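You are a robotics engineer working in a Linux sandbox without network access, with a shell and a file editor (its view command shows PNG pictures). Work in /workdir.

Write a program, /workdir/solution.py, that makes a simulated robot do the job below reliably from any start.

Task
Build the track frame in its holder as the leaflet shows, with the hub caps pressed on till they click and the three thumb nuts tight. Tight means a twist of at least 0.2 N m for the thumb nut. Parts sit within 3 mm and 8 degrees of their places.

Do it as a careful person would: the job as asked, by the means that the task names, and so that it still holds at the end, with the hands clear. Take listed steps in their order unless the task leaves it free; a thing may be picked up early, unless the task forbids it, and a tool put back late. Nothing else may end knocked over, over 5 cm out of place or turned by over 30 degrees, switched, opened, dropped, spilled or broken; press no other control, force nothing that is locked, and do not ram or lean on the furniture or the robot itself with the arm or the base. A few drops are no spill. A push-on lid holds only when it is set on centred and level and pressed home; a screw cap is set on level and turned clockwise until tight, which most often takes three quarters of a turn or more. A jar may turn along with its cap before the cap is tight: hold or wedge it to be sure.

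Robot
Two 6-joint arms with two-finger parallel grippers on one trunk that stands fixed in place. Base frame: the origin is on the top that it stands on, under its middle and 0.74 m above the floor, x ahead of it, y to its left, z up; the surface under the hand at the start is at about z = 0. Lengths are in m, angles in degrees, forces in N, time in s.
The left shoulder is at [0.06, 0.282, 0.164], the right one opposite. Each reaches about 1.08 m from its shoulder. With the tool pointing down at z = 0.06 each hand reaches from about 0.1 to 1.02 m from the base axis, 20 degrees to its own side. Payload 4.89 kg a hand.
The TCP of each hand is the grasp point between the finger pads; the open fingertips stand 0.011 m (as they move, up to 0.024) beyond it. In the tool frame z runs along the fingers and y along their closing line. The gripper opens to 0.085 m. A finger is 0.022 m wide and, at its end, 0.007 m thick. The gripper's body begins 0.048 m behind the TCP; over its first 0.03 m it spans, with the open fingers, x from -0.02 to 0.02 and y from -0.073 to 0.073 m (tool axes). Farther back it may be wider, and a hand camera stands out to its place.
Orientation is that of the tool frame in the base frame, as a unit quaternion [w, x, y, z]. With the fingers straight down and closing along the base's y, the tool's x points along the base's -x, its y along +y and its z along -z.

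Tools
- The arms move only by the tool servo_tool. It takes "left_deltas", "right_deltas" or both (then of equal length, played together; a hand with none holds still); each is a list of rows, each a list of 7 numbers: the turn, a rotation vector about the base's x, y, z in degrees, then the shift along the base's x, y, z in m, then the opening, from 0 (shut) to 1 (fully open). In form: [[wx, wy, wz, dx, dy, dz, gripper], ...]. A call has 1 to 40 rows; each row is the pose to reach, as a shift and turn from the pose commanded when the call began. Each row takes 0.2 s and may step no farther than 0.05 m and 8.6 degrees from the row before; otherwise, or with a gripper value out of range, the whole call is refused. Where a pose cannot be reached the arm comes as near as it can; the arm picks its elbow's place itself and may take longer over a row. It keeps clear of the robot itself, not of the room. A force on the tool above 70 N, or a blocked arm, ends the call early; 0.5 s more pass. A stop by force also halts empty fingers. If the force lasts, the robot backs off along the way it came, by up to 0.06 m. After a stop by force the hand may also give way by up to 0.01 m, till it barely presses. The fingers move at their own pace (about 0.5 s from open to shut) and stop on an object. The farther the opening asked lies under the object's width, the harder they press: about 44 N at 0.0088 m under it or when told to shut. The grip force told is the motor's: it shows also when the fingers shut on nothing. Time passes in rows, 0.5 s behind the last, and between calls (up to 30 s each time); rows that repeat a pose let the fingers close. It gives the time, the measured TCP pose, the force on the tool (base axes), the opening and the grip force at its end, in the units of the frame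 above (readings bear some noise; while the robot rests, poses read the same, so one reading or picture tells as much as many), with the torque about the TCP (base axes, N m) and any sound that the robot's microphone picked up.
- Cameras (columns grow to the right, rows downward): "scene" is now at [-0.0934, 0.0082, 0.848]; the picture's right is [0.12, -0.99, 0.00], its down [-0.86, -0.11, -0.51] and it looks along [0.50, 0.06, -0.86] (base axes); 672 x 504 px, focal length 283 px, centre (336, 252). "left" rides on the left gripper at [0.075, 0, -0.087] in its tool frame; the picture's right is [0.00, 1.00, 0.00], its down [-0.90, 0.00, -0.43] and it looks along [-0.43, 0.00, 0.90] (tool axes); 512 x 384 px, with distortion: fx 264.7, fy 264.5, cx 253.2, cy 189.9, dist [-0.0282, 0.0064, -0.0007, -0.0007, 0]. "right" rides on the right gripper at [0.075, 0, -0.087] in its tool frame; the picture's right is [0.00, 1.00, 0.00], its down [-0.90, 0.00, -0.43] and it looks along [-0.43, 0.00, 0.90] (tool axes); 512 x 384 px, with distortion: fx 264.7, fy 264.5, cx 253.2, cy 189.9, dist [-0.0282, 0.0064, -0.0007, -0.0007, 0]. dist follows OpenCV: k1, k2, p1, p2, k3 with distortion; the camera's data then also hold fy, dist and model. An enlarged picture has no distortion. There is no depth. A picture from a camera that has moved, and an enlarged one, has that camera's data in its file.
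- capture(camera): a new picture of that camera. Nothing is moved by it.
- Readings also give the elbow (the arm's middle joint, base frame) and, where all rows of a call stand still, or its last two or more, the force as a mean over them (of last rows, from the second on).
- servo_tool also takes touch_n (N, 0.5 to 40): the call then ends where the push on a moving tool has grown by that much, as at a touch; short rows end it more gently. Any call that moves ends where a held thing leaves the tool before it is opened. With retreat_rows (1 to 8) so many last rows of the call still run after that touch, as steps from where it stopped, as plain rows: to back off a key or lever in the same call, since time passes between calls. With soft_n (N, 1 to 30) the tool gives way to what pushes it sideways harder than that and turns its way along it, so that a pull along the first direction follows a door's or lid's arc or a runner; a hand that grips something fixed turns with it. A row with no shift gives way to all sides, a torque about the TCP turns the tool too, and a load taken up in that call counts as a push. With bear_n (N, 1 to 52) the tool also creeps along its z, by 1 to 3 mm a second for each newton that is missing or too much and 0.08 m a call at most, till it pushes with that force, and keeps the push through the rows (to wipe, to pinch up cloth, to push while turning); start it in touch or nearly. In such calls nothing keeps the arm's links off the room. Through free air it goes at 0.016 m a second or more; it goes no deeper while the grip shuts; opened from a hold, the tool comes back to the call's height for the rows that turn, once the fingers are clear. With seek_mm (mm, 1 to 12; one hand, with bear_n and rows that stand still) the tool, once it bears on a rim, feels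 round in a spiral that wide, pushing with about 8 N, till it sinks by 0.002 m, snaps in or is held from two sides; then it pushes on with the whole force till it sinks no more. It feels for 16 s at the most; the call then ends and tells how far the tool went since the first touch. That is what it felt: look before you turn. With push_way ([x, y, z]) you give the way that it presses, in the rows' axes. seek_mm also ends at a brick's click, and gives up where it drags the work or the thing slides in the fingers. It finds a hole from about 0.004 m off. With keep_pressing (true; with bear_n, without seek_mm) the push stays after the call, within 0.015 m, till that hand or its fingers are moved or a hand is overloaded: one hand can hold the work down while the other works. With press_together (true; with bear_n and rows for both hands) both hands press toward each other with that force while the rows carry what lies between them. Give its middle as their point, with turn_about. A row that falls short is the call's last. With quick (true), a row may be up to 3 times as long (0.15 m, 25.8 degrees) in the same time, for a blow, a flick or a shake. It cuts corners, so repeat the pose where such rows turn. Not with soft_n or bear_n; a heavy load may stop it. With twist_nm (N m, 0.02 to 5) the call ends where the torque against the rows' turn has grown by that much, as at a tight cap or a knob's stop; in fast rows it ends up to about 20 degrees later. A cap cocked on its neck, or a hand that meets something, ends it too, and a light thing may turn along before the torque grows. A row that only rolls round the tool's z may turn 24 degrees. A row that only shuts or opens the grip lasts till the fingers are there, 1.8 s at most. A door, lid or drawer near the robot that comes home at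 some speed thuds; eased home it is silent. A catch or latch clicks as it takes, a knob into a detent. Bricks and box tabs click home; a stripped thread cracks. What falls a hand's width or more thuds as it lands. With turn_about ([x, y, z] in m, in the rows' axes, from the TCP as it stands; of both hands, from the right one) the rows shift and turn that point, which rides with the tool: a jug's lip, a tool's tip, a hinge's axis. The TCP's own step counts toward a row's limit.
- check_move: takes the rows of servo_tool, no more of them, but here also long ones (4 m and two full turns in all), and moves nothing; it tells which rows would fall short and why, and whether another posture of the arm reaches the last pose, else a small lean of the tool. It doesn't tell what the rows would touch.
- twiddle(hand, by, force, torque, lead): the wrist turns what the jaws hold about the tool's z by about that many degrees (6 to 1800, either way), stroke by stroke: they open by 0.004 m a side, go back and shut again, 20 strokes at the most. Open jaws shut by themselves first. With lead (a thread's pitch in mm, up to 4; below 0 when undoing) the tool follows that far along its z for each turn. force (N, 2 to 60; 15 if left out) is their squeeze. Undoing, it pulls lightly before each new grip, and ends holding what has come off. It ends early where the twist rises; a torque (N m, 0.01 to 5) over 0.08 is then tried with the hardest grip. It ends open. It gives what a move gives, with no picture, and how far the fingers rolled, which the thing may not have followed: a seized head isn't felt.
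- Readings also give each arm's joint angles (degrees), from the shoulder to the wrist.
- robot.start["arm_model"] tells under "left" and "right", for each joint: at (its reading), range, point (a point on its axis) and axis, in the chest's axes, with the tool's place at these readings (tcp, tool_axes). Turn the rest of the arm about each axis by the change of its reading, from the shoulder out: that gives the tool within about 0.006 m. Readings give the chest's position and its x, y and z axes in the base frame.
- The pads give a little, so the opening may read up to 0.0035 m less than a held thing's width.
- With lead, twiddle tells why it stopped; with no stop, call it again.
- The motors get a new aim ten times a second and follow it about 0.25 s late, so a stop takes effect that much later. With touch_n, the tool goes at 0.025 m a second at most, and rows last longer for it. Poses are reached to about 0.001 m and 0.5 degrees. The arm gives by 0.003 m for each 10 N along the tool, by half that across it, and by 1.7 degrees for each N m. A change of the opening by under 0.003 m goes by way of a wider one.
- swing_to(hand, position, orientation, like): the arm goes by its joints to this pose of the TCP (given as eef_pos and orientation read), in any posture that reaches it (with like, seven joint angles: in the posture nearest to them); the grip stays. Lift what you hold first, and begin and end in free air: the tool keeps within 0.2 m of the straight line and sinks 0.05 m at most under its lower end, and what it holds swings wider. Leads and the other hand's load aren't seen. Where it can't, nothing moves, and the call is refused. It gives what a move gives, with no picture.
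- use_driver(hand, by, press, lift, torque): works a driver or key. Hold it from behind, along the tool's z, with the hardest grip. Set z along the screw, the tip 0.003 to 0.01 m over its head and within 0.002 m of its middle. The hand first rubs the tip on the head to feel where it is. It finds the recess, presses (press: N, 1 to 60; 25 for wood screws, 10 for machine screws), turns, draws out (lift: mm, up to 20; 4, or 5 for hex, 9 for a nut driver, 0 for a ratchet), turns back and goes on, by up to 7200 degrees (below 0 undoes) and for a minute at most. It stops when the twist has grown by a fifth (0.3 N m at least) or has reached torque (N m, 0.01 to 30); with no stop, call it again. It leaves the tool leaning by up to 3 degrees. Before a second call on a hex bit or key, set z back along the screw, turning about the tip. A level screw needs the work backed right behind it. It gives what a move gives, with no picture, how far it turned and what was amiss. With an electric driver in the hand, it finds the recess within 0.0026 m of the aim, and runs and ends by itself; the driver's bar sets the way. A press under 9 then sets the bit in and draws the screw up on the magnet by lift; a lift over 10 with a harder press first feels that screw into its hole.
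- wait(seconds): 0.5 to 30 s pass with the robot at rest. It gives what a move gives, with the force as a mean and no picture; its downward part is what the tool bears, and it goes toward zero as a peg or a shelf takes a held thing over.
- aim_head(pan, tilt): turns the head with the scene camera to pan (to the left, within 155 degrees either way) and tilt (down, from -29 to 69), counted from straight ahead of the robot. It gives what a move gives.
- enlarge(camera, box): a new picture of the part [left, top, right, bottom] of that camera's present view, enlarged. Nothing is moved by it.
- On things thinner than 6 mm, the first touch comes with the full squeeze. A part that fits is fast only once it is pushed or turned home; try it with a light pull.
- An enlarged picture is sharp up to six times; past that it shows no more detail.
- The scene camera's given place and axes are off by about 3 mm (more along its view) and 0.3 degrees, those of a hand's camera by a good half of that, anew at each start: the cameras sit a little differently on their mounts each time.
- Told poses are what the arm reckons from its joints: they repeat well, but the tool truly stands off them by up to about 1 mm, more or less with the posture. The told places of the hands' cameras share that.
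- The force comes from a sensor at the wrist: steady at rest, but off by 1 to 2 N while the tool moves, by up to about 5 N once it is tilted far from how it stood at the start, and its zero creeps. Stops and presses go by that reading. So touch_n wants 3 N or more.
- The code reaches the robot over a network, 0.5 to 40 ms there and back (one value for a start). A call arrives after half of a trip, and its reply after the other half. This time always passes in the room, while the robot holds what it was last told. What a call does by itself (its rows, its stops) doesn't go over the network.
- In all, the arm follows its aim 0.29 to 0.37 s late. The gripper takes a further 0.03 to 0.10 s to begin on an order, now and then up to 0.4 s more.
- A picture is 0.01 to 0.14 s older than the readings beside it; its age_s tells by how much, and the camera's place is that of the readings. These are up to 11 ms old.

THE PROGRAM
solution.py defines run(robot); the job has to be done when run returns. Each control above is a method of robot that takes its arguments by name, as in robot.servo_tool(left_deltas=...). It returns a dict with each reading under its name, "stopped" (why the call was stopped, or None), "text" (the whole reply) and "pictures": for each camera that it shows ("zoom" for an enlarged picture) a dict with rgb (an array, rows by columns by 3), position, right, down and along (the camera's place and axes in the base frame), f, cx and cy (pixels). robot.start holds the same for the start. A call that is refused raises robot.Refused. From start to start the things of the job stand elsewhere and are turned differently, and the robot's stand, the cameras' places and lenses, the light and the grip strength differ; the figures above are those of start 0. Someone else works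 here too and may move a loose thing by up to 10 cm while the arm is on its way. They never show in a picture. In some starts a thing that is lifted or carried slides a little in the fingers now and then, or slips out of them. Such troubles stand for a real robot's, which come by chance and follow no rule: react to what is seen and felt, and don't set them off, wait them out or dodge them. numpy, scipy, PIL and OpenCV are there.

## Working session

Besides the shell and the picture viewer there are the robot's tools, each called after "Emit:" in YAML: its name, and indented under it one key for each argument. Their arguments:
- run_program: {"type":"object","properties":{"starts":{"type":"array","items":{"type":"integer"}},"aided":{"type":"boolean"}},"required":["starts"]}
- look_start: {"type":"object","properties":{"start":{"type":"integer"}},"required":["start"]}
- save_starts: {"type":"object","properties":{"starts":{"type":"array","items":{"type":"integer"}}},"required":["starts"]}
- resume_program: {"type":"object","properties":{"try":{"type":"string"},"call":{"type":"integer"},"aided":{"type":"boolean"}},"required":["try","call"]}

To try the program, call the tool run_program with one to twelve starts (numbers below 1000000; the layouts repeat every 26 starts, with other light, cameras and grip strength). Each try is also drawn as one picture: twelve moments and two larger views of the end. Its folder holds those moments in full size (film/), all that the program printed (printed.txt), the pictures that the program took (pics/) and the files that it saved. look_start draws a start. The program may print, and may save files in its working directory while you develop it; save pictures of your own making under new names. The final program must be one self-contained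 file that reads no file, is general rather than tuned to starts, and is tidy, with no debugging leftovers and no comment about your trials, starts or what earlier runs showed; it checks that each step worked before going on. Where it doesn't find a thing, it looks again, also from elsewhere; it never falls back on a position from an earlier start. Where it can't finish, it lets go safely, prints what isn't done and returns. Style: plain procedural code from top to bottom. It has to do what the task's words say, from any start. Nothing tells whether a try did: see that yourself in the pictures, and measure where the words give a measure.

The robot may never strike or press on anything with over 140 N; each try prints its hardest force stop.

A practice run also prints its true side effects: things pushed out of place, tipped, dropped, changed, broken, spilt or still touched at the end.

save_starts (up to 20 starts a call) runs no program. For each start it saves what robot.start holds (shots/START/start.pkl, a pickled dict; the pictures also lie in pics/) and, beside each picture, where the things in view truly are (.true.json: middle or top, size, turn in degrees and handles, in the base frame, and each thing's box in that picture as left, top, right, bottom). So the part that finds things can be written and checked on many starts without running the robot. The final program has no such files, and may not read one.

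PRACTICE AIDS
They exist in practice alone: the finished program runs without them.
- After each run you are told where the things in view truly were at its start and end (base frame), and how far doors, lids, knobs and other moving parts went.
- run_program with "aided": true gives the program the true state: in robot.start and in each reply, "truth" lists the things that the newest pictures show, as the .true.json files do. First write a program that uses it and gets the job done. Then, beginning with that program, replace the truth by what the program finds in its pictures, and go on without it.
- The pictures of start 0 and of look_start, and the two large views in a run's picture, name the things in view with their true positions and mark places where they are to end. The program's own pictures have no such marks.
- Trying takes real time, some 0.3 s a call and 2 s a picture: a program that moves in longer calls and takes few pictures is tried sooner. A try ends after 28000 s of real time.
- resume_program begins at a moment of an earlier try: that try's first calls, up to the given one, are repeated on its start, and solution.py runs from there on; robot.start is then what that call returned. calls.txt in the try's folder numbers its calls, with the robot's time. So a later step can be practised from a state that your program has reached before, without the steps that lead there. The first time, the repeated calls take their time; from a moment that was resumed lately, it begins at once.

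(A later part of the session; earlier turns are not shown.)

```bash
cd /workdir; cat dev/p7_look.py
```

```text
# ---------------------------------------------------------------- looking

CAMERA_AT = np.array([0.075, 0, -0.087])
CAMERA_ALONG = unit((-0.43, 0, 0.9))


def as_view(picture):
    u, _, vt = np.linalg.svd(np.column_stack([picture[name] for name in ('right', 'down', 'along')]))
    view = dict(rgb=np.ascontiguousarray(picture['rgb']), eye=np.array(picture['position'], float), axes=u @ vt,
                f=picture['f'], centre=np.array([picture['cx'], picture['cy']]) - 0.5)
    if 'dist' in picture:
        lens, plain = (np.array([[view['f'], 0, view['centre'][0]], [0, fy, view['centre'][1]], [0, 0, 1]])
                       for fy in (picture['fy'], view['f']))
        view['rgb'] = cv2.undistort(view['rgb'], lens, np.array(picture['dist'], float), None, plain)
    return view


def hand_view(job, hand, position, axes):
    """The view that a hand's camera has at this pose of the tool, with a stale picture."""
    lens = job['lens'][hand]
    blocks = finger_boxes(float(reading(job, hand, 'finger_gap'))) + palm_boxes()[:1]
    return dict(lens, eye=position + axes @ lens['eye'], axes=axes @ lens['axes'],
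                blocks=[placed(box, position, axes) for box in blocks])


def look(job, camera, box=None):
    """A new view from a camera, of all that it sees or of a box in its picture."""
    if box is None:
        view = as_view(call(job, 'capture', camera=camera)['pictures'][camera])
    else:
        view = as_view(call(job, 'enlarge', camera=camera, box=[float(edge) for edge in box])['pictures']['zoom'])
    if camera == 'scene':
        return dict(view, eye=view['eye'] + job['mount'][camera])
    position, axes = measured(job, camera)
    return dict(view, eye=view['eye'] + axes @ job['mount'][camera], blocks=hand_view(job, camera, position, axes)['blocks'])


def look_at(job, hand, place, radius):
    """An enlarged view of a ball round this place."""
    view = hand_view(job, hand, *measured(job, hand))
    size = np.array(view['rgb'].shape[1::-1], float)
    half = size / size[1] * np.clip(view['f'] * radius / np.linalg.norm(place - view['eye']), size[1] / 12, size[1] / 2.1)
    middle = np.clip(project(view, place), half, size - half)
    return look(job, hand, (*(middle - half), *(middle + half)))


def hand_map(job, hand, tiles=1):
    """The map of what a hand's camera sees, from so many pictures each way."""
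    size = np.array(job['lens'][hand]['rgb'].shape[1::-1], float)
    boxes = [(*(size * 0.46 * corner), *(size * (0.46 * np.array(corner) + 0.54))) for corner in np.ndindex(2, 2)]
    return table_map([look(job, hand, box) for box in (boxes if tiles > 1 else [None])], robot_bodies(job, 0.003))


def scene_map(job, pan=0.0):
    """The map of what the head's camera sees, with both arms parked."""
    for hand in sorted(SIDE, key=lambda hand: hand != job['active']):
        park(job, hand)
    job['reply'] = call(job, 'aim_head', pan=pan, tilt=62)
    views = [look(job, 'scene')]
    size = np.array(views[0]['rgb'].shape[1::-1], float)
    for corner in [(u, v) for v in (-0.32, 0.06) for u in (-0.77, -0.26, 0.25)]:
        low = np.maximum(views[0]['centre'] + views[0]['f'] * np.array(corner), 0)
        views.append(look(job, 'scene', (*low, *np.minimum(low + views[0]['f'] * np.array((0.52, 0.39)), size))))
    return table_map(views, robot_bodies(job, 0.008))


def changes_since(job, chart):
    """Where the head's map differs from the one that is kept for comparison, but for what was fitted since."""
    rgb, fitted = job['before']
    now, before = (np.log(cv2.GaussianBlur(image, (0, 0), 1.0).astype(np.float32) + 12) for image in (chart['rgb'], rgb))
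    change = now - before
    change -= np.median(change[chart['table']][::9], 0)
    since = [part_points(part, 0.003) for part in job['parts'] if part.get('fitted', 0) > fitted]
    return (np.abs(change).max(2) > 0.3) & uncovered(chart, since)


def survey(job, keep=False):
    """Finds anew, with the head, what stands on the table. With keep, later surveys are compared with this one."""
    chart = scene_map(job)
    find_fixtures(job, chart)
    if not used_up(job, 'plate'):
        plate = find_plate(job, chart)
        job['parts'] = [part for part in job['parts'] if part['kind'] != 'plate'] + ([plate] if plate else [])
        if plate and not job['rests']:
            job['rests'] = [placed(box, plate['middle'], plate['axes']) for box in RESTS]
    job['unseen'] = under(table_box(job), -0.03) & WITHIN_REACH & (MAP_X > 0)
    job['unseen'] &= (np.hypot(MAP_X - 0.06, np.abs(MAP_Y) - 0.42) > 0.09) & ((MAP_X > 0.08) | (np.abs(MAP_Y) > 0.07))
    taken = [placed(HOLDER[0], *job['frame'])] + [part_solid(part) for part in job['parts'] if part['kind'] == 'plate']
    for box, margin in [(box, 0.016) for box in taken + job['rests']] + [(box, 0.062) for box in job['leaflet'][1:2]]:
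        job['unseen'] &= ~under(box, margin)
    update_parts(job, chart, None if keep else changes_since(job, chart))
    if keep:
        job['before'] = chart['rgb'], sum('fitted' in part for part in job['parts'])
    job['lost'] = False


def in_sight(job, hand, pose, points, margin):
    """Which of the points the hand's camera would see from this pose."""
    view = hand_view(job, hand, pose[:3], tool_axes(*pose[3:]))
    seen = inside(view, project(view, points), 25) & ((points - view['eye']) @ view['axes'][:, 2] > 0)
    seen &= np.linalg.norm((points - view['eye'])[:, :2], axis=1) < 1.2 * view['eye'][2]
    for middle, axes, half in view['blocks'] + job['leaflet'][:1] + HEAD_POST:
        seen &= ~hidden_by_box(view['eye'], points, (middle, axes, half + margin / 2))
    along = points + np.linspace(0, 0.7, 8)[:, None, None] * (view['eye'] - points)
    for link in arm_links(hand, pose)[:4] + arm_links(OTHER[hand], PARKED[OTHER[hand]])[:4]:
        seen &= (from_link(along, link) > margin).all(0)
    return seen


def go_to_see(job, hands, place, distance, points=None, unlike=None):
    """Takes one of the hands to where its camera sees the place and most of the points, from another side than
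    the eye unlike. Returns that hand, or None."""
    yaws, tilts = (grid.ravel() for grid in np.meshgrid(np.arange(-180.0, 180, 30), (-30.0, -15, 0, 20, 38, 54)))
    choices = []
    for hand, far in ((hand, far) for hand in hands for far in (distance, 1.35 * distance)):
        poses = np.column_stack([place - tool_axes(yaws, tilts) @ (CAMERA_AT + far * CAMERA_ALONG), yaws, tilts])
        for pose in poses[(room_at(job, hand, poses) > 0.012) & (poses[:, 2] > 0.065)]:
            seen = in_sight(job, hand, pose, np.vstack([place, place if points is None else points]), 0.016)
            back = tool_axes(*pose[3:]) @ -CAMERA_ALONG
            worth = seen.mean() + 0.3 * back[2] - far - 0.0005 * abs(wrap(pose[3] - aimed(job, hand)[3]))
            worth -= 0.25 * np.linalg.norm(place - base_of(hand))
            if unlike is not None:
                worth += min(angle_between(back, unit(unlike - place)), 45) / 60
            if seen[0]:
                choices.append((worth + 0.05 * (hand == job['active']), hand, pose))
    for _, hand, pose in sorted(choices, key=lambda choice: -choice[0])[:4]:
        if go(job, hand, pose) is None:
            return hand
    return None


def promise(job, part, kind):
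    """How likely a close look shows that a part is of this kind, which is lacking: over 1.1 is likely, under 0.5 not."""
    dropped = kind in job['dropped']
    if part['sure'] and surplus(job, part['kind']) <= 0:
        return 0.3 * (part['kind'] in alike(kind))
    return (part['score'] + 0.15 * (part['kind'] == kind) + 0.1 * (part['axes'][2, 2] > 0.9 or dropped)
            + 0.3 * (dropped and on_holder(job, part)))


def search(job, kind):
    """Looks with the hands, at doubtful parts and at what has not been seen, till no part of this kind is lacking."""
    from_frame = np.hypot(MAP_X - job['frame'][0][0], MAP_Y - job['frame'][0][1])
    for _ in range(40):
        if kind == 'plate' or not lacking(job, kind):
            break
        depth = cv2.distanceTransform(job['unseen'].view(np.uint8), cv2.DIST_L2, 5)
        doubts = [(promise(job, part, kind), part) for part in loose_round_parts(job)
                  if not part['examined'] and not (part['sure'] and part['kind'] == kind)]
        worth, part = max(doubts, key=lambda doubt: doubt[0], default=(-1, None))
        if worth >= (1.1 if depth.max() >= 24 else 0.5 if depth.max() >= 6 else 0):
            hand = go_to_see(job, SIDE, part['middle'], 0.19)
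            part['examined'] = True
            if hand:
                examine(job, hand, part)
        elif depth.max() >= 6:
            spot = np.unravel_index((np.minimum(depth, 45) - 60 * from_frame - 99 * (depth < 5)).argmax(), MAP_SIZE)
            away = np.hypot(MAP_X - MAP_X[spot], MAP_Y - MAP_Y[spot])
            near = (job['unseen'] & (away < 0.25))[::20, ::20]
            points = np.column_stack([MAP_X[::20, ::20][near], MAP_Y[::20, ::20][near], np.full(near.sum(), MAP_Z)])
            hand = go_to_see(job, SIDE, np.array([MAP_X[spot], MAP_Y[spot], MAP_Z]), 0.27, points)
            if hand:
                update_parts(job, hand_map(job, hand, 2))
            job['unseen'] &= away > 0.035
        else:
            break
    for part in loose_round_parts(job):
        if on_holder(job, part) and not part['sure'] and part['kind'] != 'nut' and not lacking(job, kind):
            forget(job, part)


def tints(view, part):
    """How red and how green, against their blue, the pixels are that a part covers, glare aside."""
    hull = cv2.convexHull(np.round(project(view, part_points(part, -0.001))).astype(np.int32))
    pixels = view['rgb'][cv2.fillConvexPoly(np.zeros(view['rgb'].shape[:2], np.uint8), hull, 1) > 0]
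    logs = np.log(pixels[pixels.max(1) < 245] + 12.0)
    return (logs[:, :2] - logs[:, 2:]).T


def credit(views, fit):
    """How well a fit is borne out. Only its foot shows a cap's dark bore or a nut's hub, and nothing sinks into the table."""
    shape, rise = PARTS[fit['kind']], np.clip(fit['axes'][2, 2], -1, 1)
    lowest = fit['middle'][2] / MM + min((z - shape['height'] / 2) * rise - r * np.sqrt(1 - rise ** 2) for z, r in shape['rings'])
    worth = fit['share'] - 0.03 * max(-lowest - 1, 0)
    for view in views:
        away = fit['axes'][:, 2] @ unit(fit['middle'] - view['eye'])
        if fit['kind'] == 'cap' and abs(away) > 0.6:
            rings = np.array([circle(UP * (-7.5 if away > 0 else 4.5), radius, 24)[0] for radius in (1.8, 5.2)]) * MM
            bore, face = np.median(pick_pixels(view['rgb'], project(view, fit['middle'] + rings @ fit['axes'].T)), (1, 2))
            worth -= 0.3 * ((bore + 4 < 0.45 * (face + 4)) != (away > 0))
        if fit['kind'] == 'sleeve' and abs(fit['axes'][2, 2]) < 0.5:
            red = tints(view, fit)[0]
            worth -= 0.3 * (red < -0.2).sum() / (len(red) + 1)
        if fit['kind'] == 'nut' and away > 0.6:
            worth += 0.5 * (fit_body([view], NUT_HUB, fit['middle'], fit['axes'], LEVEL * 0.0003, (), (0.5, 0.3))['share'] - 0.45)
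    return worth


def right_way_up(views, fit):
    """A cap or a nut looks much the same turned over, so this is the better of a fit and its turned twin."""
    shape = PARTS[fit['kind']]
    if 'bulk' not in shape:
        return fit
    middle = fit['middle'] + fit['axes'][:, 2] * (2 * shape['bulk'] - shape['height']) * MM
    twin = dict(fit, **fit_body(views, shape, middle, fit['axes'] @ DOWN, np.eye(3) * 0.0005, fit['axes'].T[:2]))
    return twin if credit(views, twin) > credit(views, fit) + 0.04 else fit


def fit_standing(job, views, part, kind):
    """The fit of a part of this kind that stands at about the part's place; one that was dropped may be head down."""
    shape, pixel = PARTS[kind], project(views[0], part['middle'])
    grounds = {ground_under(job, part['middle'] + 0.014 * heading(yaw)) for yaw in (0, 90, 180, 270)}
    ways = [np.eye(3)] + [DOWN] * (kind == 'cap' or kind in job['dropped'] and not shape['either_way'])
    fits = []
    for ground, axes in ((ground, axes) for ground in grounds for axes in ways):
        start = onto_level(views[0], pixel, ground + shape['height'] / 2 * MM)
        start, _ = best_place(views, shape, start, axes, LEVEL * 0.018, 0.0006)
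        fit = fit_body(views, shape, start, axes, np.diag((0.001, 0.001, 0.0003)), LEVEL * 0.7)
        fits.append(dict(fit, kind=kind, axes=axes))
    return max(fits, key=lambda fit: credit(views, fit))


def fit_any_way(job, views, middle, kinds):
    """The best fit of a round part of one of these kinds, from views of two sides. Most likely it lies on its side."""
    heights = np.linspace(-1, 1, 130)
    leaning = np.sqrt(1 - heights ** 2)[:, None] * np.array([heading(137.5 * k) for k in range(130)]) + heights[:, None] * UP
    lying = np.array([heading(yaw) for yaw in range(0, 360, 8)])
    fits = []
    for kind, (group, free) in ((kind, way) for kind in kinds for way in ((leaning, 1), (lying, 1), (lying, 0.02))):
        shape, loose = PARTS[kind], np.diag((1, 1, free))
        about = middle if free == 1 else np.array([*middle[:2], ground_under(job, middle) + shape['radius'] * MM])
        tries = [(*best_place(views, shape, about, axes, loose * 0.016, 0.0011 if free == 1 else 0.0007), axes)
                 for axes in map(axes_along, group[:len(group) // (1 + shape['either_way']) + 1])]
        for start, _, axes in best_few(tries, 6):
            turns = axes.T[:2] * 10 if free == 1 else [UP * 6]
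            fit = fit_body(views, shape, start, axes, loose * 0.002, turns, (2.0, 1.5, 1.0, 0.7, 0.5, 0.35, 0.3)[3 * (free < 1):])
            fit = right_way_up(views, dict(fit, kind=kind))
            fits.append((credit(views, fit) - 4 / np.sqrt(fit['count'] + 1) + 0.05 * (free < 1), fit))
    best = max(fits, key=lambda found: found[0])[1]
    axis = best['axes'][:, 2] * (np.sign(best['axes'][2, 2] + 1e-9) if PARTS[best['kind']]['either_way'] else 1)
    return dict(best, axes=axes_along(axis))


def fit_plate(job, hand, plate):
    """The plate's place from its holes, on its rests or off them."""
    views = [look(job, hand), look_at(job, hand, plate['middle'], 0.07)]
    fits = []
    for level in (plate['middle'][2], 0.003, 0.009, 0.015):
        start = onto_level(views[0], project(views[0], plate['middle']), level)
        start, _ = best_place(views[:1], PARTS['plate'], start, plate['axes'], LEVEL * 0.014, 0.0008)
        fits.append(fit_body(views, PARTS['plate'], start, plate['axes'], np.eye(3) * 0.003, np.eye(3) * 2,
                             (3.0, 2.0, 1.5, 1.0, 0.7, 0.5, 0.35)))
    return dict(max(fits, key=lambda fit: fit['share']), kind='plate')


def colour_fits(views, part):
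    """Whether a part has the colour of its kind in all views. A shiny sleeve may show any but the holder's deep blue."""
    for red, green in (tints(view, part) for view in views):
        warm = red > 0.5
        colour = 'dark' if warm.sum() <= 0.35 * len(warm) else 'yellow' if np.median(green[warm] / red[warm]) > 0.4 else 'red'
        if (red < -0.65).sum() > 0.5 * len(red) or part['kind'] not in COLOURED[colour] + ['sleeve']:
            return False
    return True


def identify(job, hand, part, chart):
    """The fit of whatever round part is at this part's place, or None. One that does not stand is seen from two sides."""
    radius = PARTS[part['kind']]['radius'] * MM + 0.024
    views = [look_at(job, hand, part['middle'], radius)]
    others = [kind for kind in PARTS if kind not in ('plate', part['kind']) and not used_up(job, kind)]
    for kinds in ([] if used_up(job, part['kind']) else [part['kind']], others):
        fits = [fit_standing(job, views, part, kind) for kind in kinds]
        fits = [fit for fit in fits if credit(views, fit) > (0.76 if kinds is others else 0.7) and fit['count'] > 60
                and colour_fits(views, fit) and (kinds is not others or overlapping(fit, part))]
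        if fits:
            return max(fits, key=lambda fit: fit['share'])
    if cover(chart, chart['table'] | chart['wood'], part)[0] > 0.9 and part['kind'] != 'sleeve':
        return None
    if go_to_see(job, [hand], part['middle'], 0.19, unlike=views[0]['eye']):
        views.append(look_at(job, hand, part['middle'], radius))
    kinds = [kind for kind in alike(part['kind']) if not used_up(job, kind) and (kind == part['kind'] or lacking(job, kind))]
    fit = fit_any_way(job, views, part['middle'], kinds) if kinds else None
    return fit if fit and fit['share'] > 0.55 and colour_fits(views, fit) else None


def examine(job, hand, part):
    """Takes a close look at a loose part and at what stands round it. Returns whether the part is there."""
    chart = hand_map(job, hand)
    fit = fit_plate(job, hand, part) if part['kind'] == 'plate' else identify(job, hand, part, chart)
    there = fit is not None and fit['share'] > 0.5 and not any(
        'fitted' in other and other['kind'] == fit['kind'] and not apart(other, fit) for other in job['parts'])
    if there:
        part.update(kind=fit['kind'], middle=fit['middle'], axes=fit['axes'], score=2.0, sure=True, examined=True)
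    else:
        dismiss(job, part)
    update_parts(job, chart, keep=part)
    return there


def fit_pins(job, wide, close):
    """The frame's fit in a wide and a close view from a camera that may sit some mm off, most of all along its view."""
    middle, axes = job['frame']
    for view, span, grain, lifts in ((wide, 0.016, 0.0007, np.arange(-14, 15, 2.0)), (close, 0.003, 0.0003, np.arange(-4, 4.1, 0.5))):
        tries = [best_place([view], PINS, middle + UP * lift * MM, axes, LEVEL * span, grain) for lift in lifts]
        middle = max(tries, key=lambda found: found[1])[0]
        fit = fit_body([view], PINS, middle, axes, np.eye(3) * 0.002, [UP], np.array((2.0, 1.5, 1.0, 1.0)) * grain / MM)
        middle, axes = fit['middle'], fit['axes'] if view is wide else axes
    return dict(fit, axes=axes)


def calibrate(job, hand):
    """Looks at the frame's pins from three sides: that tells where the frame is and how the camera sits."""
    seen, yaws, tools = [], [], []
    for yaw in (-90.0, 0.0, 90.0, 45.0, -45.0, 135.0, -135.0):
        if len(seen) == 3 or go(job, hand, np.array([*frame_point(job, (0, 0), 115), yaw, 0])):
            continue
        fit = fit_pins(job, look(job, hand), look_at(job, hand, frame_point(job, (0, 0), 52), 0.055))
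        if fit['share'] > 0.42:
            seen.append(fit['middle'])
            yaws.append(yaw_of(fit['axes'] @ job['frame'][1].T))
            tools.append(measured(job, hand)[1])
    if len(seen) < 2:
        return False
    rows = np.vstack([np.hstack([LEVEL.T, -axes]) for axes in tools])
    solution = np.linalg.lstsq(rows, np.concatenate(seen), rcond=None)[0]
    job['frame'] = np.array([*solution[:2], 0]), turn(UP, np.mean(yaws)) @ job['frame'][1]
    job['mount'][hand] = job['mount'][hand] + solution[2:]
    return True
```

```bash
cd /workdir; cat dev/p8_grasp.py; cat dev/zz_debug.py | head -90; cat dev/mk.sh dev/lg.sh
```

```text
# ---------------------------------------------------------------- picking up and setting down
# A held part has its 'grip' (middle and axes in the tool's frame), the fingers' 'gap' and its 'points'.

TILTS = (-35.0, 55.0)
LOOK_BACK = 0.07


def upright_tilt(axis):
    """The tilt of the tool at which an axis, given in the tool's frame, points up."""
    return float(np.degrees(np.arctan2(axis[0], -axis[2])))


def possible_tilt(tilt):
    return TILTS[0] - 5 < wrap(tilt) < TILTS[1] + 5


def grasp_choices(part):
    """Ways to grasp a part, as rows of the pose, the part's width, the opening and a cost.

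    Best is a grasp along the part's axis. Next comes one from which it can be set down upright, then lying.
    """
    shape, plate, rows = PARTS[part['kind']], part['kind'] == 'plate', []
    half = (shape['height'] - shape['tip']) / 2 * MM
    for axis in [part['axes'][:, 2] * sign for sign in (1, -1) if sign == 1 or shape['either_way'] and part['axes'][2, 2] < 0.3]:
        centre = part['middle'] + axis * shape['tip'] / 2 * MM
        own = yaw_of(part['axes']) + 90 if plate else np.degrees(np.arctan2(axis[1], axis[0]))
        for yaw in np.concatenate([[own, own + 180], [] if plate else np.arange(-180.0, 180, 10)]):
            ahead, aside, up = axis @ turn(UP, yaw)
            lean = np.degrees(np.arctan2(ahead, up))
            if abs(aside) > (0.35 if plate else 0.14) or abs(aside) > 0.03 and abs(up) < 0.8:
                continue
            for tilt in {float(np.clip(np.round(lean, 1), *TILTS)), -35.0, -24.0, -12.0, 0.0, 12.0, 24.0, 35.0, 45.0, 55.0}:
                left = wrap(tilt - lean)
                cost = (0 if abs(left) < 2 else 1 + abs(left) / 100 if possible_tilt(left)
                        else 2.5 if possible_tilt(left + 90) or possible_tilt(left - 90) else 3.5)
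                if plate and abs(left) > 25:
                    continue
                for off, more in ((22, 0), (-22, 0.02)) if plate else ((0, 0), (4, 0.2), (-4, 0.2), (8, 0.35), (-8, 0.35)):
                    for depth, worse in ((half, 0), (0.6 * half, 0.2), (0.2 * half, 0.4), (-0.1 * half, 0.6))[:3 + plate]:
                        rows.append((*centre, yaw, tilt, off * MM, depth, shape['grip'] * MM, cost + more + worse + 2 * abs(aside)))
    if not plate and abs(part['axes'][2, 2]) < 0.2:
        own = np.degrees(np.arctan2(part['axes'][1, 2], part['axes'][0, 2]))
        rows += [(*part['middle'], own + yaw, tilt, 0, 0.6 * shape['radius'] * MM, shape['height'] * MM, 3 + abs(tilt) / 100)
                 for yaw in (90, -90) for tilt in (0, -20, 20, 35)]
    if not rows:
        return np.zeros((0, 8))
    rows = np.array(rows)
    beyond = np.array([tip_beyond(width) for width in rows[:, 7]]) - rows[:, 6]
    axes = tool_axes(rows[:, 3], rows[:, 4])
    rows[:, :3] -= axes[:, :, 0] * rows[:, 5:6] + axes[:, :, 2] * beyond[:, None]
    tips = rows[:, 2] + axes[:, 2, 2] * (beyond + rows[:, 6]) - 0.011 * np.abs(axes[:, 2, 0])
    rows = rows[tips > 0.001]
    return np.vstack([np.column_stack([rows[:, :5], rows[:, 7], rows[:, 7] + play, rows[:, 8] + worse])
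                      for play, worse in ((0.016, 0), (0.007, 0.25))])


def alike_grasps(one, other):
    """Whether two grasps (hand, pose) are much the same."""
    return one[0] == other[0] and np.abs(wrap(one[1] - other[1])[3:]).max() <= 25


def best_grasps(job, part):
    """A few grasps that have room, the best first: (cost, hand, pose, width, opening)."""
    choices, found = grasp_choices(part), []
    for cost in np.unique(np.round(choices[:, 7], 1)):
        if found and cost > min(grasp[0] for grasp in found):
            break
        level = choices[np.round(choices[:, 7], 1) == cost]
        for hand, (width, gap) in ((hand, pair) for hand in SIDE for pair in np.unique(level[:, 5:7], axis=0)):
            rows = level[(level[:, 5] == width) & (level[:, 6] == gap)]
            room = room_at(job, hand, rows[:, :5], gap, part)
            for back, opening, less in ((0, width, 0), (0.03, gap, 0), (LOOK_BACK, gap, 0.006)):
                rows, room = rows[room > 0.0012], room[room > 0.0012]
                if len(rows):
                    room = np.minimum(room, room_at(job, hand, backed(rows[:, :5], back), opening, part) - less)
            far = np.linalg.norm(part['middle'] - base_of(hand)) + 0.8 * part.get('tried by', []).count(hand)
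            for row, free in zip(rows[room > 0.0012], room[room > 0.0012]):
                effort = 0.06 * (hand != job['active']) + max(far - 0.55, 0) + 0.0006 * abs(wrap(row[3] - aimed(job, hand)[3]))
                effort += 0.4 * sum(alike_grasps((hand, row[:5]), failed) for failed in part.get('failed grasps', []))
                found.append((row[7] + 60 * max(0.008 - free, 0) + effort, hand, row[:5], width, gap))
    found.sort(key=lambda grasp: grasp[0])
    few = []
    for grasp in found:
        if len(few) < 4 and not any(alike_grasps(grasp[1:3], other[1:3]) for other in few):
            few.append(grasp)
    return few


def reach_over(job, part):
    """Takes a hand to a little short of its grasp on the part. Returns the hand, the grasp's pose and width, or None."""
    for _, hand, pose, width, gap in best_grasps(job, part):
        job['gap'][hand] = gap
        if go(job, hand, backed(pose, LOOK_BACK)) is None:
            return hand, pose, width
    return None


def hold(job, hand, part, middle, axes):
    """Notes where the part sits in the hand."""
    position, tool = measured(job, hand)
    part.update(middle=middle, axes=axes, grip=((middle - position) @ tool, tool.T @ axes))
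    part.update(gap=float(reading(job, hand, 'finger_gap')), points=(part_points(part) - position) @ tool)
    job['load'][hand] = part


def still_held(job, hand):
    """Whether the hand still has its load. If not, the part has to be found again."""
    part = job['load'][hand]
    if part and ('left the tool' in (job['reply']['stopped'] or '') or reading(job, hand, 'finger_gap') < 0.45 * part['gap']):
        job['load'][hand], job['lost'] = None, True
        job['gap'][hand] = float(reading(job, hand, 'finger_gap')) + 0.004
        job['dropped'].add(part['kind'])
        job['barren'] = []
        forget(job, part)
    return job['load'][hand] is not None


def pick_up(job, part):
    """Looks at the part from close by, grasps it and lifts it. Returns the hand that holds it, or None."""
    kind, ready = part['kind'], reach_over(job, part)
    hand = ready[0] if ready else go_to_see(job, SIDE, part['middle'], 0.19)
    if hand is None or not examine(job, hand, part) or part['kind'] != kind:
        return None
    ready = reach_over(job, part)
    if ready is None:
        return None
    hand, pose, width = ready
    drive(job, hand, line(aimed(job, hand), backed(pose, 0.035)))
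    drive(job, hand, line(aimed(job, hand), pose, 0.005), touch_n=7)
    opening = job['gap'][hand]
    gap = set_gap(job, hand, 0) if np.linalg.norm(measured(job, hand)[0] - pose[:3]) < 0.003 else opening
    if 0.72 * width - 0.001 < gap < width + 0.004:
        position, tool = measured(job, hand)
        axes = part['axes']
        if kind != 'plate' and abs(axes[:, 2] @ tool[:, 1]) < 0.7:
            axis = unit(axes[:, 2] - tool[:, 1] * (axes[:, 2] @ tool[:, 1]))
            flip = PARTS[kind]['either_way'] and not possible_tilt(upright_tilt(axis @ tool))
            axes = axes_along(-axis if flip else axis)
        hold(job, hand, part, part['middle'] - tool[:, 1] * ((part['middle'] - position) @ tool[:, 1]), axes)
        shift(job, hand, UP * 0.012)
        return hand if still_held(job, hand) else None
    set_gap(job, hand, opening)
    drive(job, hand, line(aimed(job, hand), backed(pose, LOOK_BACK), 0.02))
    part['failed grasps'] = part.get('failed grasps', []) + [(hand, pose)]
    part['misses'] = part.get('misses', 0) + (gap < 0.5 * width)
    if part['misses'] >= 3:
        dismiss(job, part)
    return None


def let_go(job, hand, play, back=0.06):
    """Opens the hand by play and draws it back along the fingers. Returns the part that it held."""
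    part = job['load'][hand]
    position, tool = measured(job, hand)
    part.update(middle=position + tool @ part['grip'][0], axes=tool @ part['grip'][1], examined=False, score=0.8)
    job['gap'][hand], job['load'][hand] = part['gap'] + play, None
    drive(job, hand, [np.concatenate([position, aimed(job, hand)[3:]])] * 3)
    back_off(job, hand, back)
    return part


def free_spots(job, hand, radius):
    """Places on the bare table within easy reach of the hand, those with room and near the hand first."""
    x, y = MAP_X[::20, ::20], MAP_Y[::20, ::20]
    far = np.hypot(x - base_of(hand)[0], y - base_of(hand)[1])
    good = (under(table_box(job), -0.08) & ~job['unseen'])[::20, ::20] & (far > 0.32) & (far < 0.68) & (x > 0.18)
    good &= np.hypot(x - base_of(OTHER[hand])[0], y - base_of(OTHER[hand])[1]) > 0.3
    spots = np.column_stack([x[good], y[good], np.zeros(good.sum())])
    solids = fixed_solids(job) + [part_solid(part) for part in job['parts'] if part is not job['load'][hand]]
    room = np.min([from_solid(spots, solid) for solid in solids], 0) - radius
    cost = np.linalg.norm(spots - aimed(job, hand)[:3], axis=1) + 12 * np.maximum(0.055 - room, 0)
    return spots[room > 0.012][np.argsort(cost[room > 0.012])]


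def ways_down(job, hand, tilt):
    """Poses with this tilt that rest the held part on a free spot, the handiest first."""
    part = job['load'][hand]
    yaws = aimed(job, hand)[3] + np.array((0, 30, -30, 60, -60, 90, -90, 120, -120, 150, -150, 180.0))
    angles = np.column_stack([yaws, np.full(len(yaws), tilt)])
    axes, gap = tool_axes(*angles.T), part['gap'] + 0.014
    height = max(-(part['points'] @ axes[0][2]).min(), 0.001 - (tool_points(part['gap'])[0] @ axes[0][2]).min())
    for spot in free_spots(job, hand, PARTS[part['kind']].get('radius', 112) * MM)[:90:3]:
        poses = np.column_stack([(spot - axes @ part['grip'][0])[:, :2], np.full(len(yaws), height), angles])
        room = np.min([room_at(job, hand, moved(poses, UP * 0.002), gap), room_at(job, hand, moved(poses, UP * 0.02)),
                       room_at(job, hand, backed(poses, 0.03), gap), room_at(job, hand, backed(poses, 0.06), gap)], 0)
        yield from poses[room > 0.008][:4]


def easy_to_retake(job, hand, pose):
    """Whether the held part, set down at this pose, leaves the hand room for one of the best grasps on it."""
    part, tool = job['load'][hand], tool_axes(*pose[3:])
    choices = grasp_choices(dict(part, middle=pose[:3] + tool @ part['grip'][0], axes=tool @ part['grip'][1]))
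    poses = choices[choices[:, 7] < choices[:, 7].min(initial=9) + 0.9, :5]
    return len(poses) and np.min([room_at(job, hand, backed(poses, back), part['gap'] + 0.016)
                                  for back in (0, LOOK_BACK)], 0).max() > 0.007


def set_down(job, hand):
    """Sets the held part on a free spot: upright if the wrist can turn it so, else on its side."""
    part = job['load'][hand]
    axis, turns = part['grip'][1][:, 2], (0, 180, 90, -90) if PARTS[part['kind']]['either_way'] else (0, 90, -90, 180)
    tilt = next(wrap(way) for way in upright_tilt(axis) + np.array(turns) if possible_tilt(way))
    tilt = 0.0 if abs(axis[1]) > 0.7 else float(np.clip(tilt, *TILTS))
    for choosy in (True, False):
        for pose in (pose for pose in ways_down(job, hand, tilt) if not choosy or easy_to_retake(job, hand, pose)):
            stopped = go(job, hand, moved(pose, UP * 0.02))
            if not stopped:
                drive(job, hand, line(aimed(job, hand), moved(pose, -UP * 0.001), 0.003), touch_n=4)
            if not still_held(job, hand):
                return
            if not stopped:
                let_go(job, hand, 0.014)
                return


# ======== development only ========
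import pickle, time, traceback
_LOG=open('log.txt','w'); _REC=[]; _J={}
def _say(*a):
    j=_J.get('job'); t=j['reply'].get('clock',0) if j else 0
    print('%6.1f'%t,'#%d'%len(_REC),*a,file=_LOG,flush=True)
def _mm(v): return np.round(np.asarray(v,float)*1000,1).tolist()
def _p(part): return '%s%s%s'%(part['kind'],_mm(part['middle']),'' if part['axes'][2,2]>.997 else np.round(part['axes'][:,2],2).tolist())+('' if part.get('sure',1) else '?')
def _wrap(name,show):
    f=globals()[name]
    def g(*a,**k):
        t=time.process_time(); r=f(*a,**k)
        try:
            s=show(r,*a,**k)
            if s is not None: _say(name,s,'cpu%.1f'%(time.process_time()-t) if time.process_time()-t>3 else '')
        except Exception as e: _say(name,'showfail',repr(e))
        return r
    globals()[name]=g
class _Robot:
    def __init__(s,r): s._r=r; s.start=r.start; s.Refused=r.Refused
    def __getattr__(s,name):
        f=getattr(s._r,name)
        def g(**k):
            r=f(**k); q={x:y for x,y in r.items() if x not in('pictures','arm_model')}
            q['pictures']={c:{x:y for x,y in p.items() if x!='rgb'} for c,p in r.get('pictures',{}).items()}
            _REC.append((name,k,q))
            if r.get('heard'): _say('SOUND',name,r['heard'])
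            return r
        return g
def _drv(r,job,hand,poses,**o):
    if r or o or len(poses)==13 and job['gap'][hand]==0 and not job['load'][hand]: return '%s %s %s F%s M%s g%.1f %s %s'%(hand[0],o,_mm(measured(job,hand)[0]),reading(job,hand,'force').tolist(),reading(job,hand,'moment').tolist(),1e3*reading(job,hand,'finger_gap'),'foot%s'%_mm(foot_now(job,hand)-job['frame'][0]) if job['load'][hand] else 'yaw%.0f'%aimed(job,hand)[3],(r or '')[:90])
_wrap('drive',_drv)
_wrap('travel',lambda r,job,hand,goal:'%s %s %s'%(hand[0],np.round(goal,3).tolist(),r) if r else None)
_wrap('calibrate',lambda r,job,hand:'%s %s mount%s frame%s yaw%.2f'%(hand,r,_mm(job['mount'][hand]),_mm(job['frame'][0]),yaw_of(job['frame'][1])))
def missing_kinds(job): return [k for k in PARTS if lacking(job,k)]
_wrap('survey',lambda r,job,**k:'missing%s '%missing_kinds(job)+' '.join(_p(p) for p in loose_parts(job)))
_wrap('go_to_see',lambda r,job,hands,place,*a,**k:'%s %s %s'%(r,_mm(place),r and np.round(aimed(job,r),2).tolist()))
_wrap('update_parts',lambda r,job,*a,**k:'n%d missing%s unsure %s'%(len(job['parts']),missing_kinds(job),[_p(p) for p in loose_parts(job) if not p['sure']]) if missing_kinds(job) or len(job['parts'])!=18 else None)
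_wrap('fit_standing',lambda r,job,views,part,kind:'%s share%.2f n%d moved%s'%(_p(r),r['share'],r['count'],_mm(r['middle']-part['middle'])))
_wrap('fit_any_way',lambda r,*a:'%s share%.2f n%d'%(_p(r),r['share'],r['count']))
_wrap('fit_plate',lambda r,*a:'%s yaw%.2f share%.2f n%d'%(_p(r),yaw_of(r['axes']),r['share'],r['count']))
_wrap('reach_over',lambda r,job,part:'%s %s'%(_p(part),r and (r[0],np.round(r[1],3).tolist(),round(job['gap'][r[0]],3))))
_wrap('pick_up',lambda r,job,part:'%s %s %s'%(part['kind'],r,r and (_mm(part['grip'][0]),'gap%.1f'%(part['gap']*1e3))))
_LAST={}
_fb=fit_body
def fit_body(*a,**k):
    _LAST['fit']=r=_fb(*a,**k); return r
_wrap('see_load',lambda r,job,hand:'%s grip%s axis%s share%.2f gap%.1f'%(r,_mm(job['load'][hand]['grip'][0]),np.round(np.degrees(job['load'][hand]['grip'][1][:2,2]),1).tolist(),_LAST['fit']['share'],1e3*job['load'][hand]['gap']))
_wrap('see_pins',lambda r,job,hand,pin:'%s d%s yaw%.2f share%.2f n%d'%(pin,_mm(r[0]-job['frame'][0]),yaw_of(r[1]),_LAST['fit']['share'],_LAST['fit']['count']))
_wrap('fitting_yaw',lambda r,*a:'None' if r is None else None)
_wrap('is_seated',lambda r,job,hand,part,place,seat:'%s d%s share%.2f'%(r,_mm(_LAST['fit']['middle']-place-UP*(seat+PARTS[part['kind']]['height']/2)*MM),_LAST['fit']['share']))
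_wrap('examine',lambda r,job,hand,part:None if r else 'DISMISSED '+_p(part)); _wrap('make_room',lambda r,*a:'')
_wrap('press_cap',lambda r,*a:str(r)); _wrap('screw_down',lambda r,*a:str(r)); _wrap('set_down',lambda r,job,hand:str(job['load'][hand] is None))
_wrap('do_step',lambda r,job,*a:'%s %s ================'%(a,r))
def _dump(job,tag):
    import gzip
    j={k:v for k,v in job.items() if k not in('robot','before','lens','reply')}; j['reply']={k:v for k,v in job['reply'].items() if k!='pictures'}
    j['lens']={h:{k:(v if k!='rgb' else np.zeros_like(v)) for k,v in l.items() if k in('rgb','eye','axes','f','centre')} for h,l in job['lens'].items()}
    _JOBS[len(_REC),tag]=gzip.compress(pickle.dumps(j),1)
_JOBS={}
def _pre(name):
    f=globals()[name]
    def g(job,*a,**k):
        _dump(job,name); return f(job,*a,**k)
    globals()[name]=g
for _n in ('pick_up','fit_on','set_down','examine','survey'): _pre(_n)
_nj=new_job
def new_job(robot):
    _J['job']=j=_nj(robot); return j
_run=run
def run(robot):
    try: _run(_Robot(robot))
    except Exception:
        _say(traceback.format_exc()); print(traceback.format_exc()[-600:])
    finally:
        s=dict(robot.start); pickle.dump((s,_REC),open('rec.pkl','wb')); pickle.dump(_JOBS,open('jobs.pkl','wb'))
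#!/bin/sh
cd /workdir/dev
if [ "$1" = final ]; then cat p[0-9]*_*.py > ../solution.py; else cat p[0-9]*_*.py zz_debug.py $1 > ../solution.py; fi
python3 -m py_compile ../solution.py && wc -l ../solution.py
#!/bin/sh
# lg.sh RUN FROM TO [width]: log lines between two call numbers
awk -v a=$2 -v b=$3 '{n=substr($0,index($0,"#")+1)+0} n>=a&&n<=b' /workdir/runs/$1/log.txt | sed 's/np.float64//g; s/stopped in row/stop/; s/([a-z]* hand): //' | cut -c1-${4:-200}
```

```bash
cd /workdir; grep -nE 'fell short|DISMISSED|pick_up .* None|survey|do_step|make_room|set_down' runs/022_start18/log.txt | sed 's/np.float64//g' | cut -c1-190 | head -130
```

```text
4:  38.3 #38 survey missing['roller', 'top roller', 'sprocket'] plate[479.0, 39.5, 15.0] idler[275.0, 336.0, 12.0] nut[208.8, 30.2, 7.0] roller[255.0, 213.0, 12.0] roller[256.0, 159.0, 12.0]
16:  48.6 #43 examine DISMISSED sleeve[248.8, -412.8, 12.5] 
17:  48.6 #43 pick_up sleeve None None cpu3.7
19:  55.0 #52 survey missing['roller', 'top roller'] idler[275.0, 336.0, 12.0] nut[208.8, 30.2, 7.0] roller[255.0, 213.0, 12.0] roller[256.0, 159.0, 12.0] roller[444.0, 419.0, 12.0] roller[5
30:  80.7 #70 do_step ('sleeve', (10, -95), 20) True ================ cpu9.0
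41: 101.8 #88 do_step ('sleeve', (10, 0), 20) True ================ 
51: 114.8 #92 drive r {} [272.1, -407.9, 93.8] F[0.4, 0.2, 0.4] M[-0.04, 0.04, 0.01] g22.1 yaw-51 fell short 
52: 115.7 #93 drive r {} [272.0, -407.8, 93.8] F[0.7, 0.2, 0.6] M[-0.05, 0.09, 0.02] g22.1 yaw-51 fell short 
53: 115.7 #93 travel r [0.274, -0.398, 0.092, -150.0, -15.0] fell short 
54: 116.6 #94 drive r {} [272.0, -407.8, 93.8] F[1.0, -0.3, 0.8] M[0.02, 0.14, 0.01] g22.1 yaw-51 fell short 
55: 117.5 #95 drive r {} [272.0, -407.9, 93.8] F[0.5, 0.0, 0.7] M[-0.02, 0.06, 0.01] g22.1 yaw-51 fell short 
56: 117.5 #95 travel r [0.263, -0.388, 0.092, -120.0, -15.0] fell short 
57: 118.4 #96 drive r {} [272.0, -407.9, 93.8] F[0.6, -0.2, 0.4] M[0.02, 0.07, -0.01] g22.1 yaw-51 fell short 
58: 119.3 #97 drive r {} [272.0, -407.8, 93.8] F[0.6, 0.1, 0.8] M[-0.04, 0.07, 0.01] g22.1 yaw-51 fell short 
59: 119.3 #97 travel r [0.277, -0.413, 0.092, -180.0, -15.0] fell short 
63: 123.1 #101 examine DISMISSED sleeve[248.8, -412.8, 12.5] 
64: 123.1 #101 pick_up sleeve None None cpu9.4
66: 129.8 #110 survey missing['roller', 'top roller'] idler[275.0, 336.0, 12.0] nut[208.8, 30.2, 7.0] roller[255.0, 213.0, 12.0] roller[256.0, 158.0, 12.0] roller[444.0, 419.0, 12.0] roller[
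76: 144.8 #114 drive r {} [272.2, -408.1, 93.5] F[0.1, 0.1, 0.8] M[-0.03, -0.01, 0.0] g22.1 yaw-52 fell short 
77: 145.7 #115 drive r {} [272.1, -408.1, 93.5] F[0.3, 0.4, 0.9] M[-0.08, 0.02, 0.01] g22.1 yaw-52 fell short 
78: 145.7 #115 travel r [0.274, -0.398, 0.092, -150.0, -15.0] fell short 
79: 146.6 #116 drive r {} [272.1, -408.1, 93.5] F[0.2, 0.3, 0.7] M[-0.07, 0.0, 0.01] g22.1 yaw-52 fell short 
80: 147.5 #117 drive r {} [272.1, -408.1, 93.5] F[0.1, 0.3, 0.7] M[-0.07, -0.01, 0.01] g22.1 yaw-52 fell short 
81: 147.5 #117 travel r [0.263, -0.388, 0.092, -120.0, -15.0] fell short 
82: 148.4 #118 drive r {} [272.1, -408.1, 93.5] F[0.0, 0.4, 0.7] M[-0.08, -0.02, 0.01] g22.1 yaw-52 fell short 
83: 149.3 #119 drive r {} [272.1, -408.1, 93.5] F[0.0, 0.3, 0.6] M[-0.07, -0.01, 0.0] g22.1 yaw-52 fell short 
84: 149.3 #119 travel r [0.277, -0.413, 0.092, -180.0, -15.0] fell short 
88: 153.2 #123 examine DISMISSED sleeve[248.8, -412.8, 12.5] 
89: 153.2 #123 pick_up sleeve None None cpu9.0
91: 159.7 #132 survey missing['roller', 'top roller'] idler[275.0, 336.0, 12.0] nut[208.8, 30.2, 7.0] roller[255.0, 213.0, 12.0] roller[256.0, 158.0, 12.0] roller[444.0, 419.0, 12.0] roller[
101: 174.8 #136 drive r {} [272.0, -407.8, 93.8] F[0.0, 0.0, 0.6] M[-0.02, 0.0, 0.0] g22.1 yaw-51 fell short 
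102: 175.7 #137 drive r {} [272.0, -407.8, 93.8] F[0.0, 0.2, 0.7] M[-0.05, 0.0, 0.01] g22.1 yaw-51 fell short 
103: 175.7 #137 travel r [0.274, -0.398, 0.092, -150.0, -15.0] fell short 
104: 176.6 #138 drive r {} [272.0, -407.8, 93.8] F[0.3, 0.2, 1.1] M[-0.06, 0.03, 0.01] g22.1 yaw-51 fell short 
105: 177.5 #139 drive r {} [272.0, -407.8, 93.8] F[0.0, 0.0, 0.8] M[-0.03, 0.0, 0.0] g22.1 yaw-51 fell short 
106: 177.5 #139 travel r [0.263, -0.388, 0.092, -120.0, -15.0] fell short 
107: 178.4 #140 drive r {} [272.0, -407.8, 93.8] F[0.3, -0.1, 0.8] M[-0.01, 0.04, 0.0] g22.1 yaw-51 fell short 
108: 179.3 #141 drive r {} [272.0, -407.8, 93.8] F[0.2, 0.1, 1.3] M[-0.04, 0.01, 0.0] g22.1 yaw-51 fell short 
109: 179.3 #141 travel r [0.277, -0.413, 0.092, -180.0, -15.0] fell short 
113: 183.1 #145 examine DISMISSED sleeve[248.8, -412.8, 12.5] cpu3.1
114: 183.1 #145 pick_up sleeve None None cpu9.5
116: 190.1 #154 survey missing['roller', 'top roller'] idler[275.0, 336.0, 12.0] nut[208.8, 30.2, 7.0] roller[255.0, 213.0, 12.0] roller[256.0, 158.0, 12.0] roller[444.0, 419.0, 12.0] roller
126: 206.6 #158 drive r {} [272.1, -408.3, 93.5] F[0.2, 0.6, 1.4] M[-0.12, 0.02, 0.02] g22.1 yaw-53 fell short 
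127: 207.5 #159 drive r {} [272.2, -408.2, 93.5] F[0.2, 0.5, 0.6] M[-0.09, 0.02, 0.02] g22.1 yaw-53 fell short 
128: 207.5 #159 travel r [0.274, -0.398, 0.092, -150.0, -15.0] fell short 
129: 208.4 #160 drive r {} [272.2, -408.2, 93.5] F[-0.1, 0.5, 0.8] M[-0.09, -0.01, 0.02] g22.1 yaw-53 fell short 
130: 209.2 #161 drive r {} [272.2, -408.3, 93.5] F[0.2, 0.2, 1.2] M[-0.06, 0.02, 0.02] g22.1 yaw-53 fell short 
131: 209.2 #161 travel r [0.263, -0.388, 0.092, -120.0, -15.0] fell short 
132: 210.2 #162 drive r {} [272.2, -408.2, 93.5] F[0.2, 0.4, 0.8] M[-0.09, 0.03, 0.02] g22.1 yaw-53 fell short 
133: 211.1 #163 drive r {} [272.2, -408.2, 93.5] F[-0.2, 0.4, 0.9] M[-0.08, -0.04, 0.01] g22.1 yaw-53 fell short 
134: 211.1 #163 travel r [0.277, -0.413, 0.092, -180.0, -15.0] fell short 
138: 214.9 #167 examine DISMISSED sleeve[248.8, -412.8, 12.5] cpu3.0
139: 214.9 #167 pick_up sleeve None None cpu10.2
141: 221.7 #176 survey missing['roller', 'top roller'] idler[275.0, 336.0, 12.0] nut[208.8, 30.2, 7.0] roller[255.0, 213.0, 12.0] roller[256.0, 158.0, 12.0] roller[444.0, 419.0, 12.0] roller
151: 236.6 #180 drive r {} [271.4, -407.2, 93.3] F[0.2, 0.0, 1.3] M[-0.02, 0.0, 0.01] g22.1 yaw-50 fell short 
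152: 237.5 #181 drive r {} [271.3, -407.1, 93.3] F[0.2, 0.0, 1.2] M[-0.01, 0.0, 0.01] g22.1 yaw-50 fell short 
153: 237.5 #181 travel r [0.273, -0.397, 0.092, -150.0, -15.0] fell short 
154: 238.4 #182 drive r {} [271.3, -407.1, 93.3] F[0.5, -0.1, 1.5] M[-0.01, 0.04, 0.01] g22.1 yaw-50 fell short 
155: 239.3 #183 drive r {} [271.3, -407.1, 93.3] F[0.3, 0.1, 1.1] M[-0.04, 0.02, 0.01] g22.1 yaw-50 fell short 
156: 239.3 #183 travel r [0.262, -0.387, 0.092, -120.0, -15.0] fell short 
157: 240.2 #184 drive r {} [271.3, -407.1, 93.3] F[0.4, 0.0, 1.2] M[-0.01, 0.04, 0.01] g22.1 yaw-50 fell short 
158: 241.1 #185 drive r {} [271.3, -407.1, 93.3] F[0.4, -0.1, 1.3] M[-0.01, 0.04, 0.0] g22.1 yaw-50 fell short 
159: 241.1 #185 travel r [0.276, -0.412, 0.092, -180.0, -15.0] fell short 
163: 244.9 #189 examine DISMISSED sleeve[247.8, -411.8, 12.5] cpu3.0
164: 244.9 #189 pick_up sleeve None None cpu9.1
169: 259.2 #197 drive r {'touch_n': 7} [170.8, -367.1, 47.0] F[1.0, 0.9, 2.7] M[0.02, -0.06, -0.01] g27.9 yaw40 fell short 
170: 261.5 #199 pick_up sleeve None None 
176: 271.2 #207 drive r {} [168.9, -378.7, 38.8] F[1.1, 0.2, 2.5] M[-0.07, -0.18, 0.02] g12.0 foot[-199.5, -428.7, 7.4] fell short 
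179: 281.7 #213 set_down True 
190: 305.1 #231 do_step ('sleeve', (10, 95), 20) True ================ cpu66.7
192: 310.7 #240 survey missing['roller', 'top roller'] idler[275.0, 336.0, 12.0] nut[208.8, 30.2, 7.0] roller[255.0, 213.0, 12.0] roller[256.0, 159.0, 12.0] roller[444.0, 419.0, 12.0] roller
204: 346.8 #264 set_down True 
215: 368.8 #282 do_step ('roller', (-20, -88), 20) True ================ cpu11.0
226: 392.8 #300 do_step ('roller', (-20, -44), 20) True ================ 
237: 416.9 #318 do_step ('roller', (-20, 0), 20) True ================ 
248: 437.2 #336 do_step ('roller', (-20, 44), 20) True ================ 
259: 458.1 #354 do_step ('roller', (-20, 88), 20) True ================ 
270: 480.6 #372 do_step ('top roller', (20, -48), 20) True ================ 
278: 500.9 #386 set_down True 
289: 520.9 #404 do_step ('top roller', (20, 48), 20) True ================ cpu4.1
300: 553.0 #423 do_step ('idler', (0, 152), 20) True ================ cpu3.2
312: 586.9 #441 set_down True 
323: 608.7 #459 do_step ('sprocket', (0, -152), 20) True ================ cpu4.8
338: 633.9 #481 do_step ('cap', (0, -152), 45) True ================ 
353: 663.9 #504 do_step ('cap', (0, 152), 45) True ================ 
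364: 683.6 #525 do_step ('plate', (0, 0), 45) True ================ 
366: 688.4 #534 survey missing[] nut[208.8, 30.2, 7.0] nut[449.3, -298.8, 7.0] nut[396.2, -233.2, 15.0] sleeve[247.8, -411.8, 12.5]? 
390: 835.5 #610 do_step ('nut', (10, -95), 51) True ================ 
400: 875.4 #627 set_down True 
424:1026.5 #705 do_step ('nut', (10, 0), 51) True ================ cpu11.0
450:1195.7 #791 do_step ('nut', (10, 95), 51) True ================ 
```

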